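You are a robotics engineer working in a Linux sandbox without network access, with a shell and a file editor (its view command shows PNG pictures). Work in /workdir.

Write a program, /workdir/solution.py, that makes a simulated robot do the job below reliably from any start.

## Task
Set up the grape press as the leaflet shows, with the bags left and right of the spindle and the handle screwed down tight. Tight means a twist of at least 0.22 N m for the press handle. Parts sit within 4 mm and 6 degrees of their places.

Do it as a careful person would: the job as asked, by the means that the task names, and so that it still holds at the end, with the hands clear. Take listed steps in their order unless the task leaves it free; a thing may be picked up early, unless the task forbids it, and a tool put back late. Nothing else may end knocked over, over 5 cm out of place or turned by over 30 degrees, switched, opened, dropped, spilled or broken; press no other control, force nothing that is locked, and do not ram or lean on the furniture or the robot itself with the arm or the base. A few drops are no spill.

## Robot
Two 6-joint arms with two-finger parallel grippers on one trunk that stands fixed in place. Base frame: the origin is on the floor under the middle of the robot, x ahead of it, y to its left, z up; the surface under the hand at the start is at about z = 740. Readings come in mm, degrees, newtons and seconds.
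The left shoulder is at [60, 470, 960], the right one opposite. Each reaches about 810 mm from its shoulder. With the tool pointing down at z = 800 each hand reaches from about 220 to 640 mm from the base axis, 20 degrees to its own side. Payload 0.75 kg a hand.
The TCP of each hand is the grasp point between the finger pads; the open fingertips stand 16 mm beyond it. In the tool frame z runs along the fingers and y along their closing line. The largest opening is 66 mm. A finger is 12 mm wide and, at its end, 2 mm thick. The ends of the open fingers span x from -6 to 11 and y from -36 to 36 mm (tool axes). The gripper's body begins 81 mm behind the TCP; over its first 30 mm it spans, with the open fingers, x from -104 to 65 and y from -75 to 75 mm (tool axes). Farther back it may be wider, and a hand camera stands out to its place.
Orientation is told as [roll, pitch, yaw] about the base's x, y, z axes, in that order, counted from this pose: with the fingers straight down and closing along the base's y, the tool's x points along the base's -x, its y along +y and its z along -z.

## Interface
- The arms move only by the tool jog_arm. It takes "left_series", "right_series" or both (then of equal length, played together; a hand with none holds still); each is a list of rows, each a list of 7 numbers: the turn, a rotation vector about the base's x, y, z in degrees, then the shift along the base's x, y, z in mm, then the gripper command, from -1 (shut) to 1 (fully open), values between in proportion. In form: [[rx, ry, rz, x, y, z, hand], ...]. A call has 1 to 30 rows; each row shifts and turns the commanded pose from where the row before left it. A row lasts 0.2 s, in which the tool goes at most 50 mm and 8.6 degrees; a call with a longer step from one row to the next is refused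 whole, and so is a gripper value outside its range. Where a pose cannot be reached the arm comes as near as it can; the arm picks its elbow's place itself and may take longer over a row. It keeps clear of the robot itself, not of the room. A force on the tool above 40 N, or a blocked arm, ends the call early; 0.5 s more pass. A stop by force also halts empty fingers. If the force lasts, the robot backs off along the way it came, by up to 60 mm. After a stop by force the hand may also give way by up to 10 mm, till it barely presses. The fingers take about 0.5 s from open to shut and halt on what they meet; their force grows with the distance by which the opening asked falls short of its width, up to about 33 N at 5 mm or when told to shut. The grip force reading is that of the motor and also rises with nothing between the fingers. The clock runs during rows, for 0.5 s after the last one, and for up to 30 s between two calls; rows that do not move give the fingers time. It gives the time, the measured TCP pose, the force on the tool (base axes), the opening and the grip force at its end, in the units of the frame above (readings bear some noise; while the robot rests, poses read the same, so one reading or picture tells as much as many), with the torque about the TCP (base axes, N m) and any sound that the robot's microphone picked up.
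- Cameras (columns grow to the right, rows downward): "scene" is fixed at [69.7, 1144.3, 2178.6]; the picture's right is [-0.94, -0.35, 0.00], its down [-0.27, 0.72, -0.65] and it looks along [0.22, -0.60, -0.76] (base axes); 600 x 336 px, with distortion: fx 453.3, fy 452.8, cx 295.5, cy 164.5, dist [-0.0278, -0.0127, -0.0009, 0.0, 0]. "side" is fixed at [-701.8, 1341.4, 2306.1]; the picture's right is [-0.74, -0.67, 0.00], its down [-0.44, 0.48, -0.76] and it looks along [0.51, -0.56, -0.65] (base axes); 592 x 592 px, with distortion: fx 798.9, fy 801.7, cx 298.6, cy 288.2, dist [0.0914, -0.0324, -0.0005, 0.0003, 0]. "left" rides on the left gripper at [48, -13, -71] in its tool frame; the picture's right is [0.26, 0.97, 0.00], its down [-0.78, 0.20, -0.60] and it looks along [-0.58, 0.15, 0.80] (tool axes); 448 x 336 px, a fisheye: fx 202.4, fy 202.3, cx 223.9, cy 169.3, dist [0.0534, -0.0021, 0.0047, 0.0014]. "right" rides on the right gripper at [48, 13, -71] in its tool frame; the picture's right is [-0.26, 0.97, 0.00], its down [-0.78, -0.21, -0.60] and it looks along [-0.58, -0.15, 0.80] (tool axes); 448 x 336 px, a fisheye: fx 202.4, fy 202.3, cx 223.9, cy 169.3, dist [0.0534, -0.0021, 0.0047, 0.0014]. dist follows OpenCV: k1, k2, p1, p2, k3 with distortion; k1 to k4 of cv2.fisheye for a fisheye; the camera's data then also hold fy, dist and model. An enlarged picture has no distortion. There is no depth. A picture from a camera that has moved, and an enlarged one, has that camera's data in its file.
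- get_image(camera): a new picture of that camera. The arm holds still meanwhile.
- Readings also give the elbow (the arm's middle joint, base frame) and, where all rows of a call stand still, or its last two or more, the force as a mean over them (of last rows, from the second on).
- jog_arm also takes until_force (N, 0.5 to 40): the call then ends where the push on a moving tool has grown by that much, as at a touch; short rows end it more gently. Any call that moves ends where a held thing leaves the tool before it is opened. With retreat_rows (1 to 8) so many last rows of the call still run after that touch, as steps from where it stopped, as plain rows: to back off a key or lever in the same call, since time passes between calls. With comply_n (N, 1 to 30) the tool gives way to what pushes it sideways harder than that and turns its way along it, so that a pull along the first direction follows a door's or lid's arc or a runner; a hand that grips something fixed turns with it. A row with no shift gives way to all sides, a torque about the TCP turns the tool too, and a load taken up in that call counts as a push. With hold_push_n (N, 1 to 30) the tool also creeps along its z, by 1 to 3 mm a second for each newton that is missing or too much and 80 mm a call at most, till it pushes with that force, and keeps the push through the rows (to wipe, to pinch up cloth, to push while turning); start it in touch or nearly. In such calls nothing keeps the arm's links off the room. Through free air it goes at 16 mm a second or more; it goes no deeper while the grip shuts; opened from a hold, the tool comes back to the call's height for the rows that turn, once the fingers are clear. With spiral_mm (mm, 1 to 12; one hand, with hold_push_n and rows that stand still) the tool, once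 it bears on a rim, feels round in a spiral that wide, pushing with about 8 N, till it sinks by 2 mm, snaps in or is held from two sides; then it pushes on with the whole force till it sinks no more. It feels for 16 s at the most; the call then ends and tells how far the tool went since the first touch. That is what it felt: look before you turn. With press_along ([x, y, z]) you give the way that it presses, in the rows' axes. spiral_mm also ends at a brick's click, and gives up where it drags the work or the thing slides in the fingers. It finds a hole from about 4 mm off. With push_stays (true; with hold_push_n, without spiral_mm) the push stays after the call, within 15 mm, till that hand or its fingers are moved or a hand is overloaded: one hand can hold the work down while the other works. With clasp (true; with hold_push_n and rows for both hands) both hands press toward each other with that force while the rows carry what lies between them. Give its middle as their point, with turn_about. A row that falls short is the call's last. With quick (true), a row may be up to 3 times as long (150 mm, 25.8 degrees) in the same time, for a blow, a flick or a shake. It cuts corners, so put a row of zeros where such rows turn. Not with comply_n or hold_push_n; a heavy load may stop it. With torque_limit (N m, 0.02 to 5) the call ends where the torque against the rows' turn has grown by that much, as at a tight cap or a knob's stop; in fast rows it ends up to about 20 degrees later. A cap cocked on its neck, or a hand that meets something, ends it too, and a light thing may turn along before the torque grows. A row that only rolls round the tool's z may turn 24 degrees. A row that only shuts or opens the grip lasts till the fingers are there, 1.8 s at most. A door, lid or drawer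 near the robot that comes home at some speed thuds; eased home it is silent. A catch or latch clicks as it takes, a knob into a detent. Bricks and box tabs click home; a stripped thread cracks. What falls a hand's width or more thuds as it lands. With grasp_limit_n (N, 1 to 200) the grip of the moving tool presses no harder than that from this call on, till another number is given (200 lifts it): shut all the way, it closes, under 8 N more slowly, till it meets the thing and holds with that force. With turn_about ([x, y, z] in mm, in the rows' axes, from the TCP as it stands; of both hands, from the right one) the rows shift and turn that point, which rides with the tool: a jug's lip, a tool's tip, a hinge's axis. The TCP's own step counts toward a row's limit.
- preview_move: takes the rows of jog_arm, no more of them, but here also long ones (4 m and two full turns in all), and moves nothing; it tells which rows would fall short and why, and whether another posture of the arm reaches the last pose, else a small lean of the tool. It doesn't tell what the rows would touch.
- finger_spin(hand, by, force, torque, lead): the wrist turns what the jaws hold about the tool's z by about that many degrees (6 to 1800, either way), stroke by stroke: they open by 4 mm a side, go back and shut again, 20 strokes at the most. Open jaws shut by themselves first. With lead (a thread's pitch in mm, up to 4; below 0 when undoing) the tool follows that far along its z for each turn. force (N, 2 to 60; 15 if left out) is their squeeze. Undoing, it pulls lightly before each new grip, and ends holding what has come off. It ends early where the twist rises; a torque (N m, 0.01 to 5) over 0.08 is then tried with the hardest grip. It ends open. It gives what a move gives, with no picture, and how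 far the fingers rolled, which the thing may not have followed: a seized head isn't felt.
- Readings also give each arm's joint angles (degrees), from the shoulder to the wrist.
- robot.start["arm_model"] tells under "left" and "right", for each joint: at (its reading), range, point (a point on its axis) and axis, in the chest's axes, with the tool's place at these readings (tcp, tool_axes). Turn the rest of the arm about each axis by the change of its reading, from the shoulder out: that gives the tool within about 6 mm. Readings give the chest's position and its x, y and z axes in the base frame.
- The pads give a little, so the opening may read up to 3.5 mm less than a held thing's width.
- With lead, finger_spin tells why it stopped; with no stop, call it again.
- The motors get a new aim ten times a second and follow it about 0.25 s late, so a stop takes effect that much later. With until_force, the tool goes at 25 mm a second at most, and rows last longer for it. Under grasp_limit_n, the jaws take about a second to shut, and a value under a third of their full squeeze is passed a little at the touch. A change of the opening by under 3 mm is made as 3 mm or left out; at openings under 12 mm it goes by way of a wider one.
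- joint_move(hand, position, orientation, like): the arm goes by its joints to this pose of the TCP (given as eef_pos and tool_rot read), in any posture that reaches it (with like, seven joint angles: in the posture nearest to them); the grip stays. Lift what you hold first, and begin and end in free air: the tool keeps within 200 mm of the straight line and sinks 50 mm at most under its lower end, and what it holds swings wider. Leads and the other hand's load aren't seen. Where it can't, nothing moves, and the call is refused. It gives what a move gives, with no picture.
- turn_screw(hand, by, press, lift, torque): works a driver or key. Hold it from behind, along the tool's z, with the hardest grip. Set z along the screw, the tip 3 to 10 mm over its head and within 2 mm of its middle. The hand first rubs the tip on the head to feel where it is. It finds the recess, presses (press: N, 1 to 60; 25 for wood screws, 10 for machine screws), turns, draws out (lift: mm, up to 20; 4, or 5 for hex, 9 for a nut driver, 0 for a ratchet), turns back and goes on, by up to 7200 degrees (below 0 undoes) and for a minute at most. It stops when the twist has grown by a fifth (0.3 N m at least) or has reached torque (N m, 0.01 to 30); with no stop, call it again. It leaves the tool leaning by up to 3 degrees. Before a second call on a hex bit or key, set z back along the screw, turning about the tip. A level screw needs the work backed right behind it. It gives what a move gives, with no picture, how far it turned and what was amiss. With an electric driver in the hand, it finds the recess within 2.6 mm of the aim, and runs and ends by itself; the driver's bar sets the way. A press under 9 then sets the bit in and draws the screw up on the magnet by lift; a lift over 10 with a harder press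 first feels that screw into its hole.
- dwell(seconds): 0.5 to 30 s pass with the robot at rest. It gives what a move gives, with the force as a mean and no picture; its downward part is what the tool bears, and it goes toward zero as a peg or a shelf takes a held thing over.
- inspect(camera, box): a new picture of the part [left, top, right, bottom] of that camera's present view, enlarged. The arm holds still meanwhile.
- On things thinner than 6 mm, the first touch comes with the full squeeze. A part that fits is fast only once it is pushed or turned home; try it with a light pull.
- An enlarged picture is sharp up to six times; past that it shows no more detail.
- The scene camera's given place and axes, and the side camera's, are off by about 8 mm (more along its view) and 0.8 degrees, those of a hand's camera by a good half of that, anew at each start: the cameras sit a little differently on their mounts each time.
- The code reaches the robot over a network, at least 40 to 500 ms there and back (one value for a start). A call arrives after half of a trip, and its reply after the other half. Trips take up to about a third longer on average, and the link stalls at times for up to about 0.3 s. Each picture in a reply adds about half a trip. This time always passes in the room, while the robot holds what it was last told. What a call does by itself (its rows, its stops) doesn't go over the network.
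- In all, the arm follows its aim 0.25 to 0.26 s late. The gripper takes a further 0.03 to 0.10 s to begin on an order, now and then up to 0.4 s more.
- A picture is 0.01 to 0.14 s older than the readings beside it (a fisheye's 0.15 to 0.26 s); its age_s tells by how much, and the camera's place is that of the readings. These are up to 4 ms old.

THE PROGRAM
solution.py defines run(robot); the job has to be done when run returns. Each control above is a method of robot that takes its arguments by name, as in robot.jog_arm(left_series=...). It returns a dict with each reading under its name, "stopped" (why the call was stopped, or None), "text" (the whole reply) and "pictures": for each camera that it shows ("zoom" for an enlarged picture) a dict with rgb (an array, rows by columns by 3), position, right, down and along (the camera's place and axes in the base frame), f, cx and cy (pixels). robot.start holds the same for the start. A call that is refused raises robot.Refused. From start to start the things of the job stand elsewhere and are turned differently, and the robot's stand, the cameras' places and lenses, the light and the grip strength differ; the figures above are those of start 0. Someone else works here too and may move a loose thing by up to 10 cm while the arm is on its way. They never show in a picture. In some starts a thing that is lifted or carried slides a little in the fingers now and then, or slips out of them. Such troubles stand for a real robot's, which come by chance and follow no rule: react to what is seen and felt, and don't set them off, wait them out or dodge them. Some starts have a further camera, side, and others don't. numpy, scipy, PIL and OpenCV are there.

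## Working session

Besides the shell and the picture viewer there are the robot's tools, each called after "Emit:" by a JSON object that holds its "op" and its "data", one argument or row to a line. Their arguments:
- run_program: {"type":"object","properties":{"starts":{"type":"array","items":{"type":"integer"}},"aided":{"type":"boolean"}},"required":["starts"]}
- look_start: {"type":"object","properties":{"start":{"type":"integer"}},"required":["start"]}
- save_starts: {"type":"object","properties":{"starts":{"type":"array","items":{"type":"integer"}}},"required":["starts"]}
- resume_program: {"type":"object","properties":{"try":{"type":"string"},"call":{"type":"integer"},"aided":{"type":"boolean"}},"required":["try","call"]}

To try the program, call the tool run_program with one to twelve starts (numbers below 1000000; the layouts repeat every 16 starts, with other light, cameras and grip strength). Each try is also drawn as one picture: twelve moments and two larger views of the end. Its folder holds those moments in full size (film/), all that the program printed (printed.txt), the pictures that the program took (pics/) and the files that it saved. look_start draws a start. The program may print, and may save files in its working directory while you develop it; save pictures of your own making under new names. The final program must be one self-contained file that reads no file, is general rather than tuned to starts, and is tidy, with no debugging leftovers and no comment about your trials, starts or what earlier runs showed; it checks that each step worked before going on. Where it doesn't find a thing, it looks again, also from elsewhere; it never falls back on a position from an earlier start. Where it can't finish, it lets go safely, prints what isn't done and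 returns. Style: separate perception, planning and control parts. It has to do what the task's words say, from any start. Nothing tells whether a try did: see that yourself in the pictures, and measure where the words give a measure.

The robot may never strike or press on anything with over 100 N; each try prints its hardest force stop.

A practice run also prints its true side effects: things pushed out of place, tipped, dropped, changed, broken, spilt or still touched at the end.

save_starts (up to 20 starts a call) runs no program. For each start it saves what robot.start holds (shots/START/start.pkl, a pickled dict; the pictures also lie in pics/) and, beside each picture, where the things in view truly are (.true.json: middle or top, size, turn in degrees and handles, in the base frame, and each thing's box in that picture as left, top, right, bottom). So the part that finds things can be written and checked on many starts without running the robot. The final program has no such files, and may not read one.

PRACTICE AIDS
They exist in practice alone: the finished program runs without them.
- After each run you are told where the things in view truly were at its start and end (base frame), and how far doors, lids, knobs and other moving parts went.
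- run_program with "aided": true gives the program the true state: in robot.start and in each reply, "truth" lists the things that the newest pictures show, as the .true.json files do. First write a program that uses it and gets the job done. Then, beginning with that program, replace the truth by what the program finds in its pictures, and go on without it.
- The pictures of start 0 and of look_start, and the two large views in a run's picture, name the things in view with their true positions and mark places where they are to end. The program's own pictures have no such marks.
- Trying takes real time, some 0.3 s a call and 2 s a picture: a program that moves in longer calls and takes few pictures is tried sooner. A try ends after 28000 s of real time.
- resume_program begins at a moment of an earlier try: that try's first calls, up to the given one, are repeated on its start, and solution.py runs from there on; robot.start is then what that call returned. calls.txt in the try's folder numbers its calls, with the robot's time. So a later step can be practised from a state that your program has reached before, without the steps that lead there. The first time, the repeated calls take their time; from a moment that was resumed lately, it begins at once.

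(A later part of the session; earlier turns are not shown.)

```bash
cd /workdir && wc -l src/*.py dev/*.py && cat dev/exp.py && cat solution.py && cat dev/pr.sh && cat dev/build.py
```

```text
   199 src/10_geometry.py
   151 src/20_robot_model.py
   198 src/30_parts.py
   221 src/40_perception.py
   109 src/45_detection.py
   293 src/50_planning.py
   211 src/60_control.py
   177 src/70_workcell.py
   208 src/75_handling.py
    73 src/77_winding.py
    67 src/80_task.py
    67 dev/basefit.py
     6 dev/build.py
    25 dev/calcam.py
    40 dev/cam.py
    68 dev/ctl.py
     7 dev/ed.py
    42 dev/edge.py
    21 dev/exp.py
    78 dev/geo1.py
    57 dev/harness.py
    37 dev/kcal.py
    41 dev/kcal2.py
    57 dev/kin.py
  1907 dev/lib.py
    19 dev/mont.py
    18 dev/offline.py
    20 dev/plan_all.py
    11 dev/plot.py
    28 dev/shape.py
     4 dev/show.py
    10 dev/vis.py
  4470 total
from lib import *
import lib, harness as H, traceback, time, os, re
def start_number(): return int(re.search(r'start(\d+)',os.getcwd()).group(1))
def truth(robot,word):
    print('   TRUTH',[(t['name'],t['centre'],t['yaw'],t.get('tilt')) for t in robot.truth or [] if word in t['name']])
def begin(robot):
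    c=Workcell(robot); c.wake(); c.calibrate_arms(); print('base',c.base[:3,3].round(1)); c.survey(); H.save('survey',robot,c); return c
def parts(robot,c,indices):
    a=Assembly(c); places=leaflet_places(c.base)
    for i in indices:
        print('==',i)
        try: a.install(places[i],lambda:a.rests(places[i].kind,places[i+1:]))
        except GiveUp as e:
            print('GIVEUP',e)
            if places[i].kind is not STAVE or any(arm.load for arm in c.arms.values()): raise
        H.save(f'done{i}',robot,c)
    return a
def handle(robot,c,limits=(20,30)):
    a=Assembly(c); t=a.mount_handle(); truth(robot,'handle'); H.save('mounted',robot,c)
    w=Winder(a.handler,t,TABLE_Z+197); w.wind(); truth(robot,'handle'); H.save('wound',robot,c)
    for l in limits: print('LIMIT',l); w.stroke(l); truth(robot,'handle')
import sys,time
sys.path.insert(0, '/workdir/dev')
from exp import *
def run(robot):
    robot=H.Proxy(robot)
    try:
        c=begin(robot)
        parts(robot,c,range(15))
        handle(robot,c,(17,26) if start_number()%2 else (17,))
    except Exception: traceback.print_exc(file=sys.stdout)
    finally: H.dump()
grep -v -e anchor -e '   down' -e 'at grasp' -e checkpoint /workdir/runs/$1/printed.txt | sed 's/doubt.*//; s/  */ /g' | cut -c1-170
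import glob,sys
def source(): return ''.join(open(f).read() for f in sorted(glob.glob('/workdir/src/[0-9]*.py')))
def write(path): open(path,'w').write(source())
if __name__=='__main__':
    write('/workdir/dev/lib.py')
    if 'final' in sys.argv: write('/workdir/solution.py')
```

```bash
cd /workdir && cat src/10_geometry.py src/20_robot_model.py src/30_parts.py
```

```text
"""Sets up the grape press: bags, staves, hoop, board, spacers, washer, handle.

Units are millimetres and degrees, poses are 4x4 matrices in the robot's base frame.
The file has five parts: models, perception, planning, control and the task itself.
"""
import functools
import itertools

import cv2
import numpy as np
from scipy.spatial import ConvexHull
from scipy.spatial.transform import Rotation


# ======================================================================================
# Geometry
# ======================================================================================

UP = np.array([0.0, 0.0, 1.0])


def turn(axis, angle):
    """Rotation (or a stack of them) about coordinate axis 0, 1 or 2, as a pose."""
    angle = np.radians(angle)
    i, j = (axis + 1) % 3, (axis + 2) % 3
    pose = np.tile(np.eye(4), np.shape(angle) + (1, 1))
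    pose[..., i, i] = pose[..., j, j] = np.cos(angle)
    pose[..., j, i] = np.sin(angle)
    pose[..., i, j] = -np.sin(angle)
    return pose


def shift(x=0.0, y=0.0, z=0.0):
    pose = np.eye(4)
    pose[:3, 3] = x, y, z
    return pose


def screw(step):
    """Pose from a rotation vector and a shift."""
    pose = shift(*step[3:6])
    pose[:3, :3] = cv2.Rodrigues(np.radians(np.asarray(step[:3], float)))[0]
    return pose


def rotation_vector(matrix):
    return Rotation.from_matrix(matrix[..., :3, :3]).as_rotvec(degrees=True)


def inverse(pose):
    result = np.eye(4)
    result[:3, :3] = pose[:3, :3].T
    result[:3, 3] = -pose[:3, :3].T @ pose[:3, 3]
    return result


def apply(pose, points):
    """Points carried by a pose, or by each of a stack of poses."""
    points = np.asarray(points, float)
    origin = pose[..., :3, 3] if points.ndim == 1 else pose[..., None, :3, 3]
    return points @ np.swapaxes(pose[..., :3, :3], -1, -2) + origin


def unit(vector):
    return vector / (np.linalg.norm(vector, axis=-1, keepdims=True) + 1e-12)


def angle_between(a, b):
    return np.degrees(np.arccos(np.clip(np.sum(unit(a) * unit(b), -1), -1, 1)))


def wrap(angle, period=360.0):
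    return (angle + period / 2) % period - period / 2


def heading(vector):
    return np.degrees(np.arctan2(vector[..., 1], vector[..., 0]))


def polar(radius, azimuth, z=0.0):
    azimuth = np.radians(azimuth)
    return np.stack(np.broadcast_arrays(radius * np.cos(azimuth), radius * np.sin(azimuth), z), -1)


def robust_fit(residuals, start, robust_rows, scale, iterations=3):
    """Gauss-Newton; the first robust_rows residuals lose weight beyond scale."""
    x = np.array(start, float)
    for _ in range(iterations):
        r = residuals(x)
        jacobian = np.array([(residuals(x + 1e-3 * e) - r) / 1e-3 for e in np.eye(len(x))]).T
        weight = np.ones(len(r))
        weight[:robust_rows] = 1 / (1 + (r[:robust_rows] / scale) ** 2)
        normal = jacobian.T @ (jacobian * weight[:, None]) + 1e-9 * np.eye(len(x))
        x -= np.linalg.solve(normal, jacobian.T @ (weight * r))
    return x


class Solid:
    """A convex body, given by its corners."""

    def __init__(self, corners):
        self.corners = np.array(corners, float)
        self.hull = ConvexHull(self.corners)
        self.planes = np.unique(np.round(self.hull.equations, 4), axis=0)
        self.centre = (self.corners.min(0) + self.corners.max(0)) / 2
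        self.radius = np.linalg.norm(self.corners - self.centre, axis=1).max()

    def surface(self, spacing):
        """Points about spacing apart that cover the body's faces and include its corners."""
        points = [self.corners]
        for a, b, c in self.corners[self.hull.simplices]:
            n = int(np.ceil(2 * max(np.linalg.norm([b - a, c - a, c - b], axis=1)) / spacing))
            s, t = np.array([(i, j) for i in range(n + 1) for j in range(n + 1 - i)]).T / n
            points.append(a + np.outer(s, b - a) + np.outer(t, c - a))
        points = np.vstack(points)
        first = np.unique(np.floor(points / spacing), axis=0, return_index=True)[1]
        return points[np.union1d(first, np.arange(len(self.corners)))]

    def blocks(self, eye, points, grow):
        """Which of the points this body, grown on all sides, hides from the eye."""
        sight = points - eye
        nearest = np.clip(sight @ (self.centre - eye) / (sight ** 2).sum(1), 0, 1)
        hidden = np.linalg.norm(eye + nearest[:, None] * sight - self.centre, axis=1) < self.radius + 2 * abs(grow)
        slope = sight[hidden] @ self.planes[:, :3].T
        slope[np.abs(slope) < 1e-9] = 1e-9
        crossing = (grow - self.planes @ np.append(eye, 1)) / slope
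        enter = np.where(slope < 0, crossing, 0).max(1, initial=0)
        leave = np.where(slope > 0, crossing, 1).min(1, initial=1)
        hidden[hidden] = enter < leave
        return hidden


def box(x, y, z):
    return Solid(list(itertools.product(x, y, z)))


def circle(radius, z=0.0, sides=48):
    return polar(radius, np.arange(sides) * 360 / sides, z)


def octagon(apothem, z=0.0):
    return polar(apothem / np.cos(np.pi / 8), 22.5 + 45 * np.arange(8), z)


def rectangle(half_x, half_y, z=0.0):
    return np.array([[half_x, -half_y, z], [half_x, half_y, z], [-half_x, half_y, z], [-half_x, -half_y, z]], float)


def loft(*outlines):
    return Solid(np.vstack(outlines))


def disc(radius, low, high, bevel):
    return loft(circle(radius - bevel, low), circle(radius, low + bevel),
                circle(radius, high - bevel), circle(radius - bevel, high))


def edge_samples(starts, ends, faces, crease, spacing):
    """Rows of point, direction, the normals of the two faces that meet there, and a crease flag."""
    lengths = np.linalg.norm(ends - starts, axis=1)
    along = np.arange(spacing / 2, lengths.sum(), spacing)
    index = np.searchsorted(np.cumsum(lengths), along)
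    direction = unit(ends - starts)[index]
    points = ends[index] - direction * (np.cumsum(lengths)[index] - along)[:, None]
    return np.c_[points, direction, faces[index].reshape(-1, 6), crease[index]]


def solid_edges(solid, spacing, creases=True):
    """Edges of a body. Gentle ones count only where they form its outline."""
    hull = solid.hull
    facet, corner = np.nonzero(hull.neighbors > np.arange(len(hull.neighbors))[:, None])
    faces = hull.equations[np.c_[facet, hull.neighbors[facet, corner]], :3]
    ends = solid.corners[hull.simplices[facet[:, None], (corner[:, None] + [1, 2]) % 3]]
    bend = angle_between(faces[:, 0], faces[:, 1])
    real = bend > 0.5
    return edge_samples(ends[real, 0], ends[real, 1], faces[real], (bend[real] > 35) & creases, spacing)


def rim_edges(outline, spacing, facing=UP):
    """A closed line drawn on a face, such as the mouth of a bore."""
    count = len(outline)
    return edge_samples(outline, np.roll(outline, -1, 0), np.tile(facing, (count, 2, 1)), np.ones(count), spacing)


def cord_edges(outline, radius, spacing):
    """Lines along a round cord that follows a level outline; two of them form its outline in any view."""
    line = rim_edges(outline, spacing)
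    outward = np.cross(line[:, 3:6], UP)

    def around(angle):
        return np.cos(np.radians(angle)) * outward + np.sin(np.radians(angle)) * UP

    return np.vstack([np.c_[line[:, :3] + radius * around(angle), line[:, 3:6], around(angle - 15), around(angle + 15),
                            np.zeros(len(line))] for angle in range(0, 360, 30)])


def placed_edges(edges, pose):
    vectors = edges[:, 3:12].reshape(-1, 3, 3) @ pose[:3, :3].T
    return np.c_[apply(pose, edges[:, :3]), vectors.reshape(-1, 9), edges[:, 12]]


# ======================================================================================
# Model of the robot
# ======================================================================================

HANDS = ("left", "right")
OTHER = {"left": "right", "right": "left"}
MIRROR = {"left": -1.0, "right": 1.0}
SHOULDER = {"left": np.array([60.0, 470.0, 960.0]), "right": np.array([60.0, -470.0, 960.0])}
UPPER_ARM = np.array([59.55, 0.0, 300.0])
FOREARM = 300.0
HAND_LENGTH = 199.7
MAX_OPENING = 66.0
# Working ranges: short of the stops, of the stretched elbow and of the straight wrist.
JOINT_LOW = np.array([-60.0, -70.0, 25.0, -165.0, 16.0, -168.0])
JOINT_HIGH = np.array([125.0, 69.0, 150.0, 165.0, 120.0, 168.0])
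PARKED = np.array([5.0, -25.0, 105.0, 0.0, 85.0, 0.0])
TOOL_DOWN = np.diag([-1.0, 1.0, -1.0, 1.0])
CAMERA_ON_TOOL = {"left": np.array([48.0, -13.0, -71.0]), "right": np.array([48.0, 13.0, -71.0])}


def arm_frames(hand, joints):
    """Frames after each of the six joints, and the tool's; joints may be a stack."""
    q, mirror = np.asarray(joints, float), MIRROR[hand]
    waist = shift(*SHOULDER[hand]) @ turn(2, mirror * q[..., 0])
    upper = waist @ turn(1, q[..., 1])
    fore = upper @ shift(*UPPER_ARM) @ turn(1, q[..., 2] - 90)
    roll = fore @ shift(FOREARM) @ turn(0, mirror * q[..., 3])
    wrist = roll @ turn(1, q[..., 4])
    flange = wrist @ turn(0, mirror * q[..., 5])
    return waist, upper, fore, roll, wrist, flange, flange @ shift(HAND_LENGTH) @ turn(1, 90)


def tool_pose(hand, joints):
    return arm_frames(hand, joints)[-1]


def solve_joints(hand, pose, least_elbow=0.0):
    """Joint angles for a tool pose or a stack of them; what is too far away is pointed at."""
    mirror = MIRROR[hand]
    wrist = pose[..., :3, 3] - HAND_LENGTH * pose[..., :3, 2] - SHOULDER[hand]
    upper, crank = np.linalg.norm(UPPER_ARM), np.degrees(np.arctan2(UPPER_ARM[0], UPPER_ARM[2]))
    bend = np.arccos(np.clip(((wrist ** 2).sum(-1) - upper ** 2 - FOREARM ** 2) / (2 * upper * FOREARM), -1, 1))
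    bend = np.maximum(bend, np.radians(least_elbow - crank))
    lean = (np.arctan2(np.hypot(wrist[..., 0], wrist[..., 1]), wrist[..., 2])
            - np.arctan2(FOREARM * np.sin(bend), upper + FOREARM * np.cos(bend)))
    waist, shoulder, elbow = heading(wrist), np.degrees(lean) - crank, np.degrees(bend) + crank
    m = turn(1, 90 - shoulder - elbow) @ turn(2, -waist) @ pose @ turn(1, -90)
    roll = np.degrees(np.arctan2(m[..., 1, 0], -m[..., 2, 0]))
    pitch = np.degrees(np.arccos(np.clip(m[..., 0, 0], -1, 1)))
    spin = np.degrees(np.arctan2(m[..., 0, 1], m[..., 0, 2]))
    return np.stack([mirror * waist, shoulder, elbow, mirror * roll, pitch, mirror * spin], -1)


def joint_torques(hand, frames, forces, direction=-UP):
    """Torque on each joint, in N m, of parallel forces given as (last joint that bears it, newtons, place)."""
    torques = []
    for index, (frame, axis) in enumerate(zip(frames, (2, 1, 1, 0, 1, 0))):
        lever = sum(force * (place - frame[..., :3, 3]) for link, force, place in forces if link >= index)
        sense = 1.0 if axis == 1 else MIRROR[hand]
        torques.append(1e-3 * sense * np.sum(frame[..., :3, axis] * np.cross(lever, direction), -1))
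    return np.stack(torques, -1)


def gravity_torques(hand, joints):
    frames = arm_frames(hand, joints)
    _, upper, fore, _, wrist, flange, _ = frames
    return joint_torques(hand, frames, [
        (1, 7.75, apply(upper, 0.72 * UPPER_ARM)), (2, 3.14, apply(fore, [105, 0, 0])), (3, 4.02, apply(fore, [249, 0, 0])),
        (4, 1.13, apply(wrist, [47, 0, 0])), (5, 7.6, apply(flange, [111, 0, 18]))])


class ArmModel:
    """How an arm's true joint angles and its camera differ from what it reports."""
    SAG = np.array([0.0, 0.005, -0.07, -0.03, 0.03, 0.0])  # degrees per N m of its own weight
    # Prior spread of the errors: joint offsets, extra sag, turn and shift of the camera.
    SPREAD = np.r_[1.5, 1.5, 1.5, 3, 3, 3, 0.001, 0.03, 0.05, 0.1, 0.3, 0.1, [0.45] * 3, [5.0] * 3]

    def __init__(self, hand, nominal_mount, errors=np.zeros(18)):
        self.hand, self.nominal_mount, self.errors = hand, nominal_mount, errors
        self.mount = nominal_mount @ screw(errors[12:])

    def misreading(self, joints):
        return self.errors[:6] + (self.SAG + self.errors[6:12]) * gravity_torques(self.hand, joints)

    def true_joints(self, readings):
        return readings + self.misreading(readings)

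    def readings(self, joints):
        return joints - self.misreading(joints - self.errors[:6])

    def camera(self, joints):
        return tool_pose(self.hand, joints) @ self.mount

    def room(self, joints):
        """Degrees left to the nearest end of a working range; negative beyond it."""
        stops = self.errors[:6] * [1, 1, 0, 1, 0, 1]
        return np.minimum(joints - stops - JOINT_LOW, JOINT_HIGH - joints + stops).min(-1)


def finger(side):
    """One finger of the shut gripper in the tool frame."""
    sections = [(16, -4, 7, 0, 2), (-43, -27, 23, 3, 24), (-80, -29, 28, 5, 26)]
    return Solid([(x, side * y, z) for z, x0, x1, y0, y1 in sections for x in (x0, x1) for y in (y0, y1)])


class GripperShape:
    """The hand's solids and surface points in the tool frame."""

    def __init__(self, hand):
        lens = CAMERA_ON_TOOL[hand][1]
        self.fingers = {side: finger(side) for side in (-1, 1)}
        self.lens_block = box((37, 62), (lens - 10, lens + 10), (-94, -69))
        self.body = [box((-40, 28), (-78, 78), (-112, -80)), box((-110, -40), (-21, 21), (-138, -90)),
                     box((-45, 30), (-32, 32), (-225, -112))]
        parts = [(self.fingers[-1].surface(5), -0.5), (self.fingers[1].surface(5), 0.5),
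                 (self.lens_block.surface(6), 0)] + [(solid.surface(11), 0) for solid in self.body]
        self.shut_points = np.vstack([points for points, _ in parts])
        self.travel = np.vstack([np.tile([0, share, 0], (len(points), 1)) for points, share in parts])
        self.sparse = np.unique(np.floor(self.shut_points / 18), axis=0, return_index=True)[1]

    def points(self, opening):
        return self.shut_points + opening * self.travel

    def solids(self, pose, opening):
        placed = [(solid, pose @ shift(y=side * opening / 2)) for side, solid in self.fingers.items()]
        return placed + [(solid, pose) for solid in self.body]


GRIPPER = {hand: GripperShape(hand) for hand in HANDS}
FOREARM_SOLID = box((-30, FOREARM + 25), (-32, 32), (-28, 28))
FOREARM_POINTS = FOREARM_SOLID.surface(28)
UPPER_ARM_SOLID = box((-30, 90), (-35, 35), (-30, 330))
# Balls (x, y, z, radius) that cover the hand, in the tool frame.
HAND_BALLS = np.array([[0, 22, -15, 40], [0, -22, -15, 40], [0, 45, -75, 52], [0, -45, -75, 52], [45, 0, -82, 35],
                       [-75, 0, -114, 48], [-8, 0, -135, 55], [-8, 0, -195, 55]], float)


def arm_solids(hand, joints, opening):
    _, upper, fore, _, _, _, tool = arm_frames(hand, joints)
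    return [(UPPER_ARM_SOLID, upper), (FOREARM_SOLID, fore)] + GRIPPER[hand].solids(tool, opening)


def arm_balls(hand, joints, load=np.empty((0, 4))):
    """Centres and radii of balls that cover an arm; load adds balls that ride with the tool."""
    _, upper, fore, _, _, _, tool = arm_frames(hand, joints)
    riding = np.vstack([HAND_BALLS, load])
    centres = [apply(upper, np.outer([0.5, 0.75, 1], UPPER_ARM)),
               apply(fore, np.outer([0.2, 0.4, 0.6, 0.8], [FOREARM, 0, 0])), apply(tool, riding[:, :3])]
    return np.concatenate(centres, -2), np.r_[[60] * 3, [52] * 4, riding[:, 3]]


# ======================================================================================
# Models of the press and its parts
# ======================================================================================

TABLE_Z = 740.0
# Heights in the base's own frame, whose origin lies on the table under the spindle.
DISH_FLOOR, SOCKET_TOP, THREAD_START, SPINDLE_TIP = 40.0, 60.0, 208.5, 221.7
SOCKET_APOTHEM = 66.7
HOOP_DEPTH = 19.0  # how far the staves reach into the hoop
THREAD_PITCH, BAR_HEIGHT = 3.0, 18.0  # the latter over the handle's underside
RACK_FLOOR, RACK_TOP = 6.0, 24.0
RACK_SLOTS = [shift(x, y, RACK_FLOOR) for x in (-66, -22, 22, 66) for y in (-40, 40)]
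PAD = np.array([1.5, 0.0, 11.0])  # where the fingertips bear, in the tool frame


class Grasp:
    """A way to hold a part: the tool's pose in the part's frame and the width between the pads."""

    def __init__(self, pose, width, cost=0.0):
        self.pose, self.width, self.cost = pose, width, cost


def pinch(pad, toward, tilt, roll, width, cost=0.0):
    """The grasp with the pads at a point and the fingers tilted from straight down toward an azimuth."""
    pose = shift(*pad) @ turn(2, toward) @ turn(1, -tilt) @ TOOL_DOWN @ turn(2, roll) @ shift(*-PAD)
    return Grasp(pose, width, cost + 0.01 * tilt)


def pad_height(lowest, tilt):
    """Height of the pads when the fingertips' lowest corner is at the given height."""
    return lowest + 5 * np.cos(np.radians(tilt)) + 5.5 * np.sin(np.radians(tilt))


def leanings(most, step=5):
    return itertools.product(range(0, most + 1, step), (0, 180))


class Kind:
    """What is known about a sort of part; its origin is the middle of its underside."""

    def __init__(self, name, solids, edges=(), grasps=(), symmetry=1, most_drop=0.0, pick_gap=14.0, release_gap=8.0,
                 shell=None, roughness=0.25, leans=(0,)):
        self.name, self.solids, self.grasps, self.leans = name, solids, list(grasps), leans
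        self.shell, self.roughness = shell or solids, roughness  # what the eye sees of it, and how closely
        self.edges = np.vstack([np.empty((0, 13)), *edges])
        self.symmetry, self.round = symmetry, symmetry > 8
        self.turns = turn(2, np.arange(symmetry) * 360.0 / symmetry)
        self.most_drop, self.pick_gap, self.release_gap = most_drop, pick_gap, release_gap
        self.corners = np.vstack([solid.corners for solid in solids])
        self.height = self.corners[:, 2].max()
        self.middle = np.array([0, 0, self.height / 2])
        self.radius = np.linalg.norm(self.corners - self.middle, axis=1).max()

    def points(self):
        points = np.vstack([solid.surface(12) for solid in self.solids])
        return points[np.unique(np.floor(points / 10), axis=0, return_index=True)[1]]


def stave_kind():
    body = loft(rectangle(3.5, 19.5, 0), rectangle(5, 21, 1.5), rectangle(5, 21, 113.5), rectangle(3.5, 19.5, 115))
    grasps = []
    for tilt, roll in leanings(85):
        for depth in (17, 11):
            shallow = 0.06 * (17 - depth)
            grasps.append(pinch((0, -6 * np.sin(np.radians(tilt)), 115 - depth), 90, tilt, roll, 10, shallow))
            grasps.append(pinch((0, 0, 115 - depth), 0, tilt, roll, 42, shallow + 0.3))
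        if tilt >= 70:
            grasps.append(pinch((-2, 0, 106), 0, tilt, roll, 42, 1.0))
    return Kind("stave", [body], [solid_edges(body, 2)], grasps, symmetry=2, most_drop=15)


BAG_RADIUS, BAG_CENTRE = 54.0, -31.0


def segment(radius, chord, z, centre=BAG_CENTRE + 1.1):
    """Outline of a circle cut off at some distance from its centre."""
    half_angle = np.degrees(np.arccos(chord / radius))
    return polar(radius, np.linspace(-half_angle, half_angle, 25), z) + [centre, 0, 0]


def bag_kind():
    body = loft(*(segment(BAG_RADIUS, 8, z, BAG_CENTRE) for z in (0, 70)))
    cloth = loft(segment(48.7, 9.7, 0), segment(50.7, 7, 10), segment(52.5, 6.7, 25), segment(53, 6.6, 50),
                 segment(51.7, 6.8, 60), segment(45.7, 11, 69.5))
    edges = [solid_edges(cloth, 2, creases=False), cord_edges(segment(53.8, 6, 34.5), 0.9, 2.5)]
    grasps = []
    for (tilt, roll), sense, lowest, aside in itertools.product(leanings(65), (-1, 1), (48, 54, 59), (8, 14, 19)):
        thickness = np.sqrt(BAG_RADIUS ** 2 - aside ** 2) + BAG_CENTRE + 23
        grasps.append(pinch((thickness / 2 - 23, -sense * aside, pad_height(lowest, tilt)), 90 * sense, tilt, roll,
                            thickness, 0.03 * aside + 0.05 * (lowest - 48)))
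    return Kind("bag", [body], edges, grasps, most_drop=14, pick_gap=18, release_gap=5, shell=[cloth], roughness=0.7,
                leans=range(-24, 25, 6))


def hoop_kind():
    walls = [loft(*(octagon(apothem, z)[[i - 1, i]] for apothem, z in ((76, 0), (73, 0), (76, 22), (62.8, 22), (62.8, 19))))
             for i in range(8)]
    edges = [solid_edges(loft(octagon(76, 0), octagon(76, 22)), 3), rim_edges(octagon(62.8, 22), 3)]
    grasps = [pinch((69.25, 0, pad_height(8, tilt)), 90 * sense, tilt, roll, 13.5)
              for (tilt, roll), sense in itertools.product(leanings(60), (-1, 1))]
    return Kind("hoop", walls, edges, grasps, symmetry=8, most_drop=6, pick_gap=18)


def round_kind(name, layers, mouth, lowest, most_drop):
    """A part turned about its bore, from (radius, bottom, top, bevel) layers; it is held by the top one."""
    solids = [disc(*layer) for layer in layers]
    radius, _, top, _ = layers[-1]
    edges = [solid_edges(solid, layers[0][0] / 18) for solid in solids]
    edges += [rim_edges(circle(mouth, top), 1.5), rim_edges(circle(7, top + 7 - mouth), 1.5)]
    grasps = [pinch((0, 0, pad_height(lowest, tilt)), 0, tilt, roll, 2 * radius) for tilt, roll in leanings(60)]
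    return Kind(name, solids, edges, grasps, symmetry=24, most_drop=most_drop)


def handle_kind():
    along_x = shift(z=BAR_HEIGHT) @ turn(1, 90)
    arms = [Solid(apply(along_x, np.vstack([circle(4.5, sense * end, 24) for end in (15, 58)]))) for sense in (-1, 1)]
    ball = np.vstack([circle(9.2 * np.cos(slope), 9.2 * np.sin(slope), 16) for slope in np.radians(range(-60, 61, 30))])
    solids = [disc(17, 0, 22, 0.8), *arms, *(Solid(ball + [sense * 64.2, 0, BAR_HEIGHT]) for sense in (-1, 1))]
    edges = [solid_edges(solid, 1.5, creases=solid is solids[0]) for solid in solids] + [rim_edges(circle(8, 22), 1.5)]
    grasps = [pinch((0, 0, pad_height(5, tilt)), toward, tilt, roll, 34, 0.02 * abs(toward))
              for tilt, roll in leanings(60) for toward in (0, -20, 20, -40, 40)]
    return Kind("handle", solids, edges, grasps, symmetry=2)


def base_kind():
    dish = loft(circle(101.2, 38, 90), circle(104.85, 56, 90))
    spindle = loft(circle(6, DISH_FLOOR, 24), circle(6, SPINDLE_TIP - 6, 24), circle(4, SPINDLE_TIP, 24))
    spout = loft(*(np.array([[-95, -27, z], [-95, 27, z], [-129, -14, z], [-129, 14, z]]) for z in (36, 56)))
    socket = np.vstack([rim_edges(rectangle(6.83 + wall, 22.7 + wall, SOCKET_TOP), 4) for wall in (-1.4, 1.4)])
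    sockets = [placed_edges(socket, turn(2, 45 * i) @ shift(x=SOCKET_APOTHEM)) for i in range(8)]
    rim = solid_edges(dish, 4, creases=False)
    rim = rim[(rim[:, 0] > -95) & (np.abs(rim[:, 5]) < 0.5)]
    collar = loft(octagon(75, DISH_FLOOR), octagon(75, SOCKET_TOP - 0.5))
    return Kind("base", [dish, collar, spout, spindle], [rim, solid_edges(spindle, 4, creases=False), *sockets])


def rack_kinds():
    plate = loft(rectangle(92, 80, 0), rectangle(92, 80, RACK_TOP))
    staves = [Solid(apply(slot, STAVE.corners)) for slot in RACK_SLOTS]
    full = Kind("rack of staves", [plate, *staves], [placed_edges(STAVE.edges, slot) for slot in RACK_SLOTS], symmetry=2)
    return Kind("rack", [plate], [solid_edges(plate, 4)], symmetry=2), full


STAVE, BAG, HOOP, HANDLE = stave_kind(), bag_kind(), hoop_kind(), handle_kind()
BOARD = round_kind("board", [(57, 0, 14, 1), (20, 14, 30, 1)], mouth=7.6, lowest=17, most_drop=30)
SPACER = round_kind("spacer", [(26, 0, 24, 0.8)], mouth=8.9, lowest=5, most_drop=20)
WASHER = round_kind("washer", [(21, 0, 9, 0.8)], mouth=8.8, lowest=1, most_drop=10)
BASE, (RACK, FULL_RACK) = base_kind(), rack_kinds()
LEAFLET = Kind("leaflet", [box((190, 450), (-290, 290), (0, 60)), box((210, 450), (-290, 290), (0, 330))])
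STAND = Kind("robot stand", [box((-100, 185), (-640, 640), (0, 105))])
UNSEEN = Kind("unseen things", [box((230, 900), (-800, 800), (0, 240)), box((690, 900), (-800, 800), (0, 330))])
MOVED = Kind("parts that someone may have moved", [box((-250, 300), (-680, 680), (0, 60))])
CLUTTER = Kind("unseen parts", [box((-250, 300), (-680, 680), (0, 125))])


class Place:
    """A pose at which to set a part down; from mouth above it on, a socket or the spindle guides it."""

    def __init__(self, kind, pose, mouth=0.0, yaws=(0,)):
        self.kind, self.pose, self.mouth, self.yaws = kind, pose, mouth, np.array(yaws)
        self.poses = pose @ turn(2, self.yaws)

    def miss(self, pose):
        """Distance and angle by which a pose of the part is off this place."""
        relative = inverse(self.pose) @ pose
        yaw = 0.0 if self.kind.round else np.abs(wrap(heading(relative[:3, 0]) - self.yaws, 360 / self.kind.symmetry)).min()
        return (np.linalg.norm(apply(relative, self.kind.middle) - self.kind.middle),
                np.hypot(yaw, angle_between(relative[:3, 2], UP)))


def leaflet_places(base):
    """The places of the parts under the handle, in the leaflet's order; the far staves come first."""
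    places = [Place(BAG, base @ turn(2, yaw) @ shift(x=-BAG_CENTRE, z=DISH_FLOOR)) for yaw in (90, -90)]
    places += [Place(STAVE, base @ turn(2, yaw) @ shift(x=SOCKET_APOTHEM, z=DISH_FLOOR), SOCKET_TOP - DISH_FLOOR)
               for yaw in (0, -45, 45, -90, 90, -135, 135, 180)]
    places.append(Place(HOOP, base @ shift(z=DISH_FLOOR + STAVE.height - HOOP_DEPTH), HOOP_DEPTH))
    level = DISH_FLOOR + BAG.height
    for kind in (BOARD, SPACER, SPACER, WASHER):
        places.append(Place(kind, base @ shift(z=level), SPINDLE_TIP - level))
        level += kind.height
    return places


class Thing:
    """A part as the robot believes it to lie."""

    def __init__(self, kind, pose):
        self.kind, self.pose = kind, pose
        self.in_place = self.lost = False

    def middle(self):
        return apply(self.pose, self.kind.middle)

    def solids(self):
        return [(solid, self.pose) for solid in self.kind.solids]
```

```bash
cd /workdir && cat src/40_perception.py src/45_detection.py
```

```text
# ======================================================================================
# Perception
# ======================================================================================

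class View:
    """A picture, the pose of the camera that took it, and the solids known to be in its way."""

    def __init__(self, picture, pose, screens=()):
        self.picture, self.rgb, self.pose, self.screens = picture, picture["rgb"], pose, list(screens)
        self.focal = np.array([picture["f"], picture.get("fy", picture["f"])])
        self.centre = np.array([picture["cx"], picture["cy"]])
        self.fisheye = np.array(picture["dist"][:4]) if picture.get("model") == "fisheye" else None
        self.size = np.array(self.rgb.shape[1::-1])
        self.doubt = None  # how far the camera may be from its pose along each axis, where that matters

    @property
    def eye(self):
        return self.pose[:3, 3]

    def behind(self, screens):
        """The same view with more things known to be in its way."""
        return View(self.picture, self.pose, self.screens + screens)

    def bend(self, angle):
        return angle * np.polyval(np.append(self.fisheye[::-1], 1), angle ** 2)

    def project(self, points):
        local = (points - self.eye) @ self.pose[:3, :3]
        if self.fisheye is None:
            scale = 1 / np.maximum(local[..., 2], 1e-3)
        else:
            radius = np.hypot(local[..., 0], local[..., 1]) + 1e-9
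            scale = self.bend(np.minimum(np.arctan2(radius, local[..., 2]), 1.6)) / radius
        return local[..., :2] * scale[..., None] * self.focal + self.centre

    def rays(self, pixels):
        flat = (np.asarray(pixels, float) - self.centre) / self.focal
        radius = np.linalg.norm(flat, axis=-1, keepdims=True) + 1e-9
        table = np.linspace(0, 1.5, 300)
        angle = np.arctan(radius) if self.fisheye is None else np.interp(radius, self.bend(table), table)
        return np.concatenate([flat / radius * np.sin(angle), np.cos(angle)], -1) @ self.pose[:3, :3].T

    def on_level(self, pixels, z):
        rays = self.rays(pixels)
        return self.eye + rays * (z - self.eye[2]) / np.minimum(rays[..., 2:], -1e-3)

    def frames(self, pixels, border=3):
        inside = ((pixels >= border) & (pixels <= self.size - 1 - border)).all(-1)
        return inside if self.fisheye is None else inside & (np.linalg.norm(pixels - self.centre, axis=-1) < 235)

    def smooth(self):
        return cv2.GaussianBlur(self.rgb.astype(np.float32), (0, 0), 0.8)

    def clear(self):
        """Mask of the pixels whose line of sight reaches the table."""
        pixels = np.dstack(np.meshgrid(*(np.arange(1.5, size, 4) for size in self.size)))
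        behind = hidden(self.eye, self.on_level(pixels, TABLE_Z).reshape(-1, 3), self.screens, 2.0)
        mask = self.frames(pixels, 0) & ~behind.reshape(pixels.shape[:2])
        return cv2.resize(mask.astype(np.float32), tuple(map(int, self.size)))

    def tints(self):
        """Logarithms of red over green, blue over green, and green, each against the table's."""
        pixels = np.dstack(np.meshgrid(*(np.arange(0, size, 4) for size in self.size)))
        x, y, _ = np.moveaxis(self.on_level(pixels, TABLE_Z), -1, 0)
        table = (self.clear[::4, ::4] > 0.9) & (x > 320) & (x < 700) & (np.abs(y) < 550)
        colours = self.smooth[::4, ::4][table] if table.sum() > 50 else self.smooth.reshape(-1, 3)
        red, green, blue = np.moveaxis(np.log((self.smooth + 4) / (np.median(colours, 0) + 4)), -1, 0)
        return np.dstack([red - green, blue - green, green])

    def edge_maps(self):
        """Edge strength and direction (as a vector of doubled angle), ever more blurred."""
        gx, gy = (contrast(cv2.Sobel(self.smooth, -1, *order) / 4, self.smooth) for order in ((1, 0), (0, 1)))
        field = np.dstack([(gx * gx - gy * gy).sum(2), 2 * (gx * gy).sum(2)])
        energy = (gx * gx + gy * gy).sum(2)
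        floor = 0.04 ** 2 + 4 * np.median(energy) + 0.7 * cv2.GaussianBlur(energy, (0, 0), 1.5)
        field /= (energy + floor)[..., None]
        return {blur: cv2.GaussianBlur(field, (0, 0), blur) for blur in (1, 2, 4, 8)}


def contrast(change, colour):
    """A colour change relative to the brightness, with changes of hue counted double."""
    tone = unit(colour + 10)
    lighter = np.sum(change * tone, -1, keepdims=True) * tone
    return (2 * change - lighter) / (np.linalg.norm(colour, axis=-1, keepdims=True) + 40)


def sample(image, pixels):
    grid = pixels.reshape(len(pixels), -1, 2).astype(np.float32)
    values = cv2.remap(image, grid, None, cv2.INTER_LINEAR, borderMode=cv2.BORDER_REPLICATE)
    return values.reshape(pixels.shape[:-1] + image.shape[2:])


def hidden(eye, points, screens, grow):
    result = np.zeros(len(points), bool)
    for solid, pose in screens:
        back = inverse(pose)
        result |= solid.blocks(apply(back, eye), apply(back, points), grow)
    return result


def facing_edges(kind, pose, eye):
    """The edges of a part that show from the eye if nothing else is in the way."""
    edges = placed_edges(kind.edges, pose)
    front = np.einsum("nfk,nk->nf", edges[:, 6:12].reshape(-1, 2, 3), eye - edges[:, :3]) > 0
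    edges = edges[(front[:, 0] != front[:, 1]) | (front.all(1) & (edges[:, 12] > 0))]
    return edges[~hidden(eye, edges[:, :3], [(solid, pose) for solid in kind.shell], -0.3)]


NUDGE = 0.01  # of the prior spread, for derivatives


class Trace:
    """A part's visible edges in one view, and how they move there with each of the nudges."""

    def __init__(self, view, kind, pose, nudges, most=500):
        edges = facing_edges(kind, pose, view.eye)
        edges = edges[view.frames(view.project(edges[:, :3]))]
        edges = edges[~hidden(view.eye, edges[:, :3], view.screens, 2.0)]
        edges = edges[::max(1, len(edges) // most)]
        self.view, self.points = view, edges[:, :3]
        self.pixels = view.project(self.points)
        self.tangents = unit(view.project(self.points + 0.1 * edges[:, 3:6]) - self.pixels)
        self.normals = self.tangents[:, ::-1] * [-1, 1]
        self.motion = (view.project(apply(nudges, self.points)) - self.pixels) / NUDGE
        self.across = np.einsum("knc,nc->nk", self.motion, self.normals)
        self.slack = max(1.0, kind.roughness * view.focal[0] / np.linalg.norm(apply(pose, kind.middle) - view.eye))  # pixels

    def support(self, guesses, blur, stride):
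        """How well the picture's edges agree with each guess."""
        pixels = self.pixels[::stride] + np.tensordot(guesses, self.motion[:, ::stride], 1)
        nx, ny = self.normals[::stride].T
        field = sample(self.view.edge_maps[blur], pixels)
        return field[..., 0] @ (nx * nx - ny * ny) + field[..., 1] @ (2 * nx * ny)

    def nearest_edges(self, reach):
        """For each point the offset across it to the best edge nearby, and that edge's strength."""
        steps = np.arange(-reach - 1, reach + 1.1, 0.5)
        grid = (self.pixels[:, None, None] + self.normals[:, None, None] * steps[:, None, None]
                + self.tangents[:, None, None] * np.arange(-3, 3.1, 1.5)[:, None])
        colours = sample(self.view.smooth, grid).mean(2)
        strength = np.linalg.norm(contrast(colours[:, 2:] - colours[:, :-2], colours.mean(1, keepdims=True)), axis=-1)
        before, peak, after = strength[:, :-2], strength[:, 1:-1], strength[:, 2:]
        steps = steps[2:-2]
        merit = np.where((peak >= before) & (peak >= after), np.sqrt(peak) / (1 + (steps / reach) ** 2), 0)
        best = np.arange(len(merit)), merit.argmax(1)
        fine = 0.25 * (before[best] - after[best]) / np.minimum(before[best] - 2 * peak[best] + after[best], -1e-9)
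        return steps[best[1]] + np.clip(fine, -0.5, 0.5), peak[best] * (merit[best] > 0)


class Fit:
    """A measured pose, the share and number of edge points found where it puts them, and its doubt."""

    def __init__(self, pose, share=0.0, count=0, doubt=np.full(6, np.inf)):
        self.pose, self.share, self.count, self.doubt = pose, share, count, doubt


def search_pose(traces, rng, swarm=1200):
    """The best-supported guess, in units of the spread, by a swarm that closes in on it."""
    across = np.vstack([trace.across for trace in traces])
    stiffness, size = across.T @ across / len(across), across.shape[1]
    stride = max(1, len(across) // 200)
    guesses = rng.normal(size=(swarm, size)) * rng.choice([0.5, 1.2], (swarm, 1))
    blurs = [blur for blur in (8, 4, 4, 2, 2, 1, 1) if blur <= max(2, np.sqrt(np.trace(stiffness)) / 2)]
    for blur in blurs:
        support = sum(trace.support(guesses, blur, stride) for trace in traces)
        merit = support / max(support.max(), 1e-6) - 0.012 * (guesses ** 2).sum(1)
        elite = guesses[np.argsort(-merit)[:swarm // 20]]
        scatter = np.linalg.cholesky(np.linalg.inv(4 * np.eye(size) + 3 * stiffness / blur ** 2))
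        guesses = np.vstack([elite, np.repeat(elite, 19, 0) + rng.normal(size=(19 * len(elite), size)) @ scatter.T])
    return guesses[0]


def fit_pose(kind, pose, views, spread, frame=None, seed=0):
    """Match a part's edges to the views. Spread: the prior turns and shifts in the frame's axes."""
    frame = pose @ shift(*kind.middle) if frame is None else frame
    spread, doubted = np.array(spread, float), [view for view in views if view.doubt is not None]
    x = np.zeros(6 + 3 * len(doubted))

    def seen_from(view, x):
        """The part's pose as one view has it: each doubted view has a shift of its own."""
        moved = frame @ screw(x[:6] * spread) @ inverse(frame) @ pose
        return shift(*x[6:].reshape(-1, 3)[doubted.index(view)] * view.doubt) @ moved if view in doubted else moved

    def trace_in(view):
        now = seen_from(view, x)
        return Trace(view, kind, now, np.array([seen_from(view, x + step) for step in NUDGE * np.eye(len(x))]) @ inverse(now))

    for reach in (None, 3, 2, 1.5):
        traces = [trace for trace in map(trace_in, views) if len(trace.points) >= 12]
        if not traces:
            return Fit(pose)
        if reach is None:
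            x = search_pose(traces, np.random.default_rng(seed))
            continue
        offsets, strengths = map(np.concatenate, zip(*(trace.nearest_edges(reach * trace.slack) for trace in traces)))
        slack = np.concatenate([np.full(len(trace.points), trace.slack) for trace in traces])
        offsets, across = offsets / slack, np.vstack([trace.across for trace in traces]) / slack[:, None]
        trust, step = strengths ** 2 / (strengths ** 2 + 0.025 ** 2), np.zeros(len(x))
        for _ in range(4):
            weights = trust / (1 + ((offsets - across @ step) / (reach / 3)) ** 2) / 1.5 ** 2
            information = across.T @ (across * weights[:, None]) + np.eye(len(x))
            step = np.linalg.solve(information, across.T @ (weights * offsets) - x)
        x = x + step
    good = (np.abs(offsets - across @ step) < 1.0) & (strengths > 0.015)
    return Fit(seen_from(None, x), good.mean(), good.sum(), np.sqrt(np.diag(np.linalg.inv(information)))[:6] * spread)


def best_fit(kind, pose, views, spread, frame=None, widenings=(1, 2, 4)):
    """Fit with ever wider priors until most of the edges are found."""
    fits = []
    for seed, widening in enumerate(widenings):
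        fits.append(fit_pose(kind, pose, views, widening * np.array(spread), frame, seed))
        if fits[-1].share > 0.78:
            break
    return max(fits, key=lambda fit: fit.share - 0.03 * fits.index(fit))


def find_base(view):
    """Rough place of the base's middle: the big red disc. None if the view shows none."""
    rgb = view.smooth + 6
    red = (rgb[..., 0] > 1.8 * rgb[..., 1]) & (rgb[..., 0] > 1.6 * rgb[..., 2]) & (rgb[..., 2] > 0.62 * rgb[..., 1])
    x, y = np.mgrid[250:800:4, -450:450:4]
    places = np.dstack([x, y, np.full(x.shape, TABLE_Z + 50)])
    radius = 4 * np.hypot(*np.mgrid[-32:33, -32:33])
    template = (radius < 104) - 0.5 * ((radius >= 112) & (radius < 128))
    match = cv2.filter2D(sample(red.astype(np.float32), view.project(places)), -1, template / (radius < 104).sum(),
                         borderType=cv2.BORDER_CONSTANT)
    return places.reshape(-1, 3)[match.argmax()] if match.max() > 0.4 else None


class Look:
    """A part's tint (see View.tints), how much that varies, and two heights between which it is a prism."""

    def __init__(self, tint, spread, levels):
        self.tint, self.spread, self.levels = np.float32(tint), np.float32(spread), levels

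    def likeness(self, view):
        return np.clip(2 - np.linalg.norm((view.tints - self.tint) / self.spread, axis=-1), 0, 1)


LOOKS = {FULL_RACK: Look((0.22, -0.40, -0.4), (0.14, 0.22, 1.2), (4, 20)),
         STAVE: Look((0.30, -0.50, -0.5), (0.11, 0.18, 1.2), (35, 105)),
         BAG: Look((0.34, 0.27, -0.7), (0.18, 0.16, 1.2), (10, 62)),
         HOOP: Look((0.0, 0.0, -1.1), (0.12, 0.12, 0.42), (17, 21)),
         BOARD: Look((0.24, -0.38, 0.0), (0.10, 0.13, 1.0), (3, 11)),
         SPACER: Look((0.30, -0.23, -0.5), (0.10, 0.11, 1.0), (4, 21)),
         WASHER: Look((0.13, -0.66, 0.1), (0.14, 0.22, 1.2), (3, 8)),
         HANDLE: Look((0.68, -0.05, -0.7), (0.28, 0.15, 1.2), (16, 20))}
PLAN_CELL = 3.0


def plan_of(look, views, cells):
    """For each cell of the table, how much the column over it has this look; 0.3 where none sees it."""
    total, weight = np.full(cells.shape[:2], 0.003), np.full(cells.shape[:2], 0.01)
    for view in views:
        pixels = [view.project(cells + level * UP) for level in look.levels]
        seen = np.min([sample(view.clear, p) * view.frames(p) for p in pixels], 0) > 0.9
        likeness = look.likeness(view)
        total += seen * np.min([sample(likeness, p) for p in pixels], 0)
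        weight += seen
    return (total / weight).astype(np.float32)


def footprint_template(kind, pose):
    """Weights that reward a plan for filling the part's footprint and for leaving its surround empty."""
    half = int((kind.radius + 18) / PLAN_CELL)
    mask = np.zeros((2 * half + 1,) * 2, np.uint8)
    for solid in kind.solids:
        corners = apply(pose, solid.corners)[:, 1::-1] / PLAN_CELL + half
        cv2.fillConvexPoly(mask, cv2.convexHull(np.round(16 * corners).astype(np.int32)), 1, shift=4)
    surround = cv2.dilate(mask, cv2.getStructuringElement(cv2.MORPH_ELLIPSE, (9, 9))) - mask
    return (mask / mask.sum() - 0.7 * (surround / surround.sum())).astype(np.float32)


def spot(kind, views, low, high, count=1):
    """Up to count parts of a kind that stand on the table within a rectangle, as fits, best first."""
    x, y = np.mgrid[low[0]:high[0]:PLAN_CELL, low[1]:high[1]:PLAN_CELL]
    cells = np.dstack([x, y, np.full(x.shape, TABLE_Z)])
    plan = plan_of(LOOKS[kind], views, cells)
    turns = turn(2, np.arange(0, 360 / kind.symmetry, 15 if kind.round else 7.5))
    scores = np.array([cv2.filter2D(plan, -1, footprint_template(kind, pose), borderType=cv2.BORDER_CONSTANT)
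                       for pose in turns])
    found = []
    while len(found) < count and scores.max() > 0.3:
        which, i, j = np.unravel_index(scores.argmax(), scores.shape)
        fit = fit_pose(kind, shift(*cells[i, j]) @ turns[which], views, [0.01, 0.01, 6, 4, 4, 0.01])
        fit.score = scores.max()  # DEV
        scores[:, np.hypot(x - x[i, j], y - y[i, j]) < max(45, 0.9 * kind.radius)] = 0
        if fit.share > 0.3:
            found.append(fit)
    return found


class Sighting:
    """The base as one hand's camera saw it at known joint readings."""

    def __init__(self, hand, readings, view, fit):
        self.hand, self.readings = hand, readings
        self.seen = inverse(view.pose) @ fit.pose @ shift(z=SOCKET_TOP)
        self.doubt = np.hypot(fit.doubt, [0.07] * 3 + [0.4] * 3)


def calibrate(models, base, sightings):
    """The arm models and the base's pose that explain the sightings best."""
    def unpack(x):
        fitted = {hand: ArmModel(hand, models[hand].nominal_mount, x[18 * i:18 * i + 18] * ArmModel.SPREAD)
                  for i, hand in enumerate(HANDS)}
        return fitted, shift(x[36], x[37], TABLE_Z) @ turn(2, x[38])

    def residuals(x):
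        fitted, pose = unpack(x)
        rows = []
        for hand, model in fitted.items():
            own = [sighting for sighting in sightings if sighting.hand == hand]
            if own:
                cameras = model.camera(model.true_joints(np.array([sighting.readings for sighting in own])))
                miss = inverse(pose @ shift(z=SOCKET_TOP)) @ cameras @ np.array([sighting.seen for sighting in own])
                rows.append(np.c_[rotation_vector(miss), miss[:, :3, 3]] / [sighting.doubt for sighting in own])
        return np.r_[np.vstack(rows).ravel(), x[:36], x[38] / 3]

    x = np.r_[np.concatenate([models[hand].errors / ArmModel.SPREAD for hand in HANDS]), base[:2, 3], heading(base[:, 0])]
    x = robust_fit(residuals, x, 6 * len(sightings), scale=30, iterations=2)
    x = robust_fit(residuals, x, 6 * len(sightings), scale=3, iterations=2)
    return unpack(x)
```

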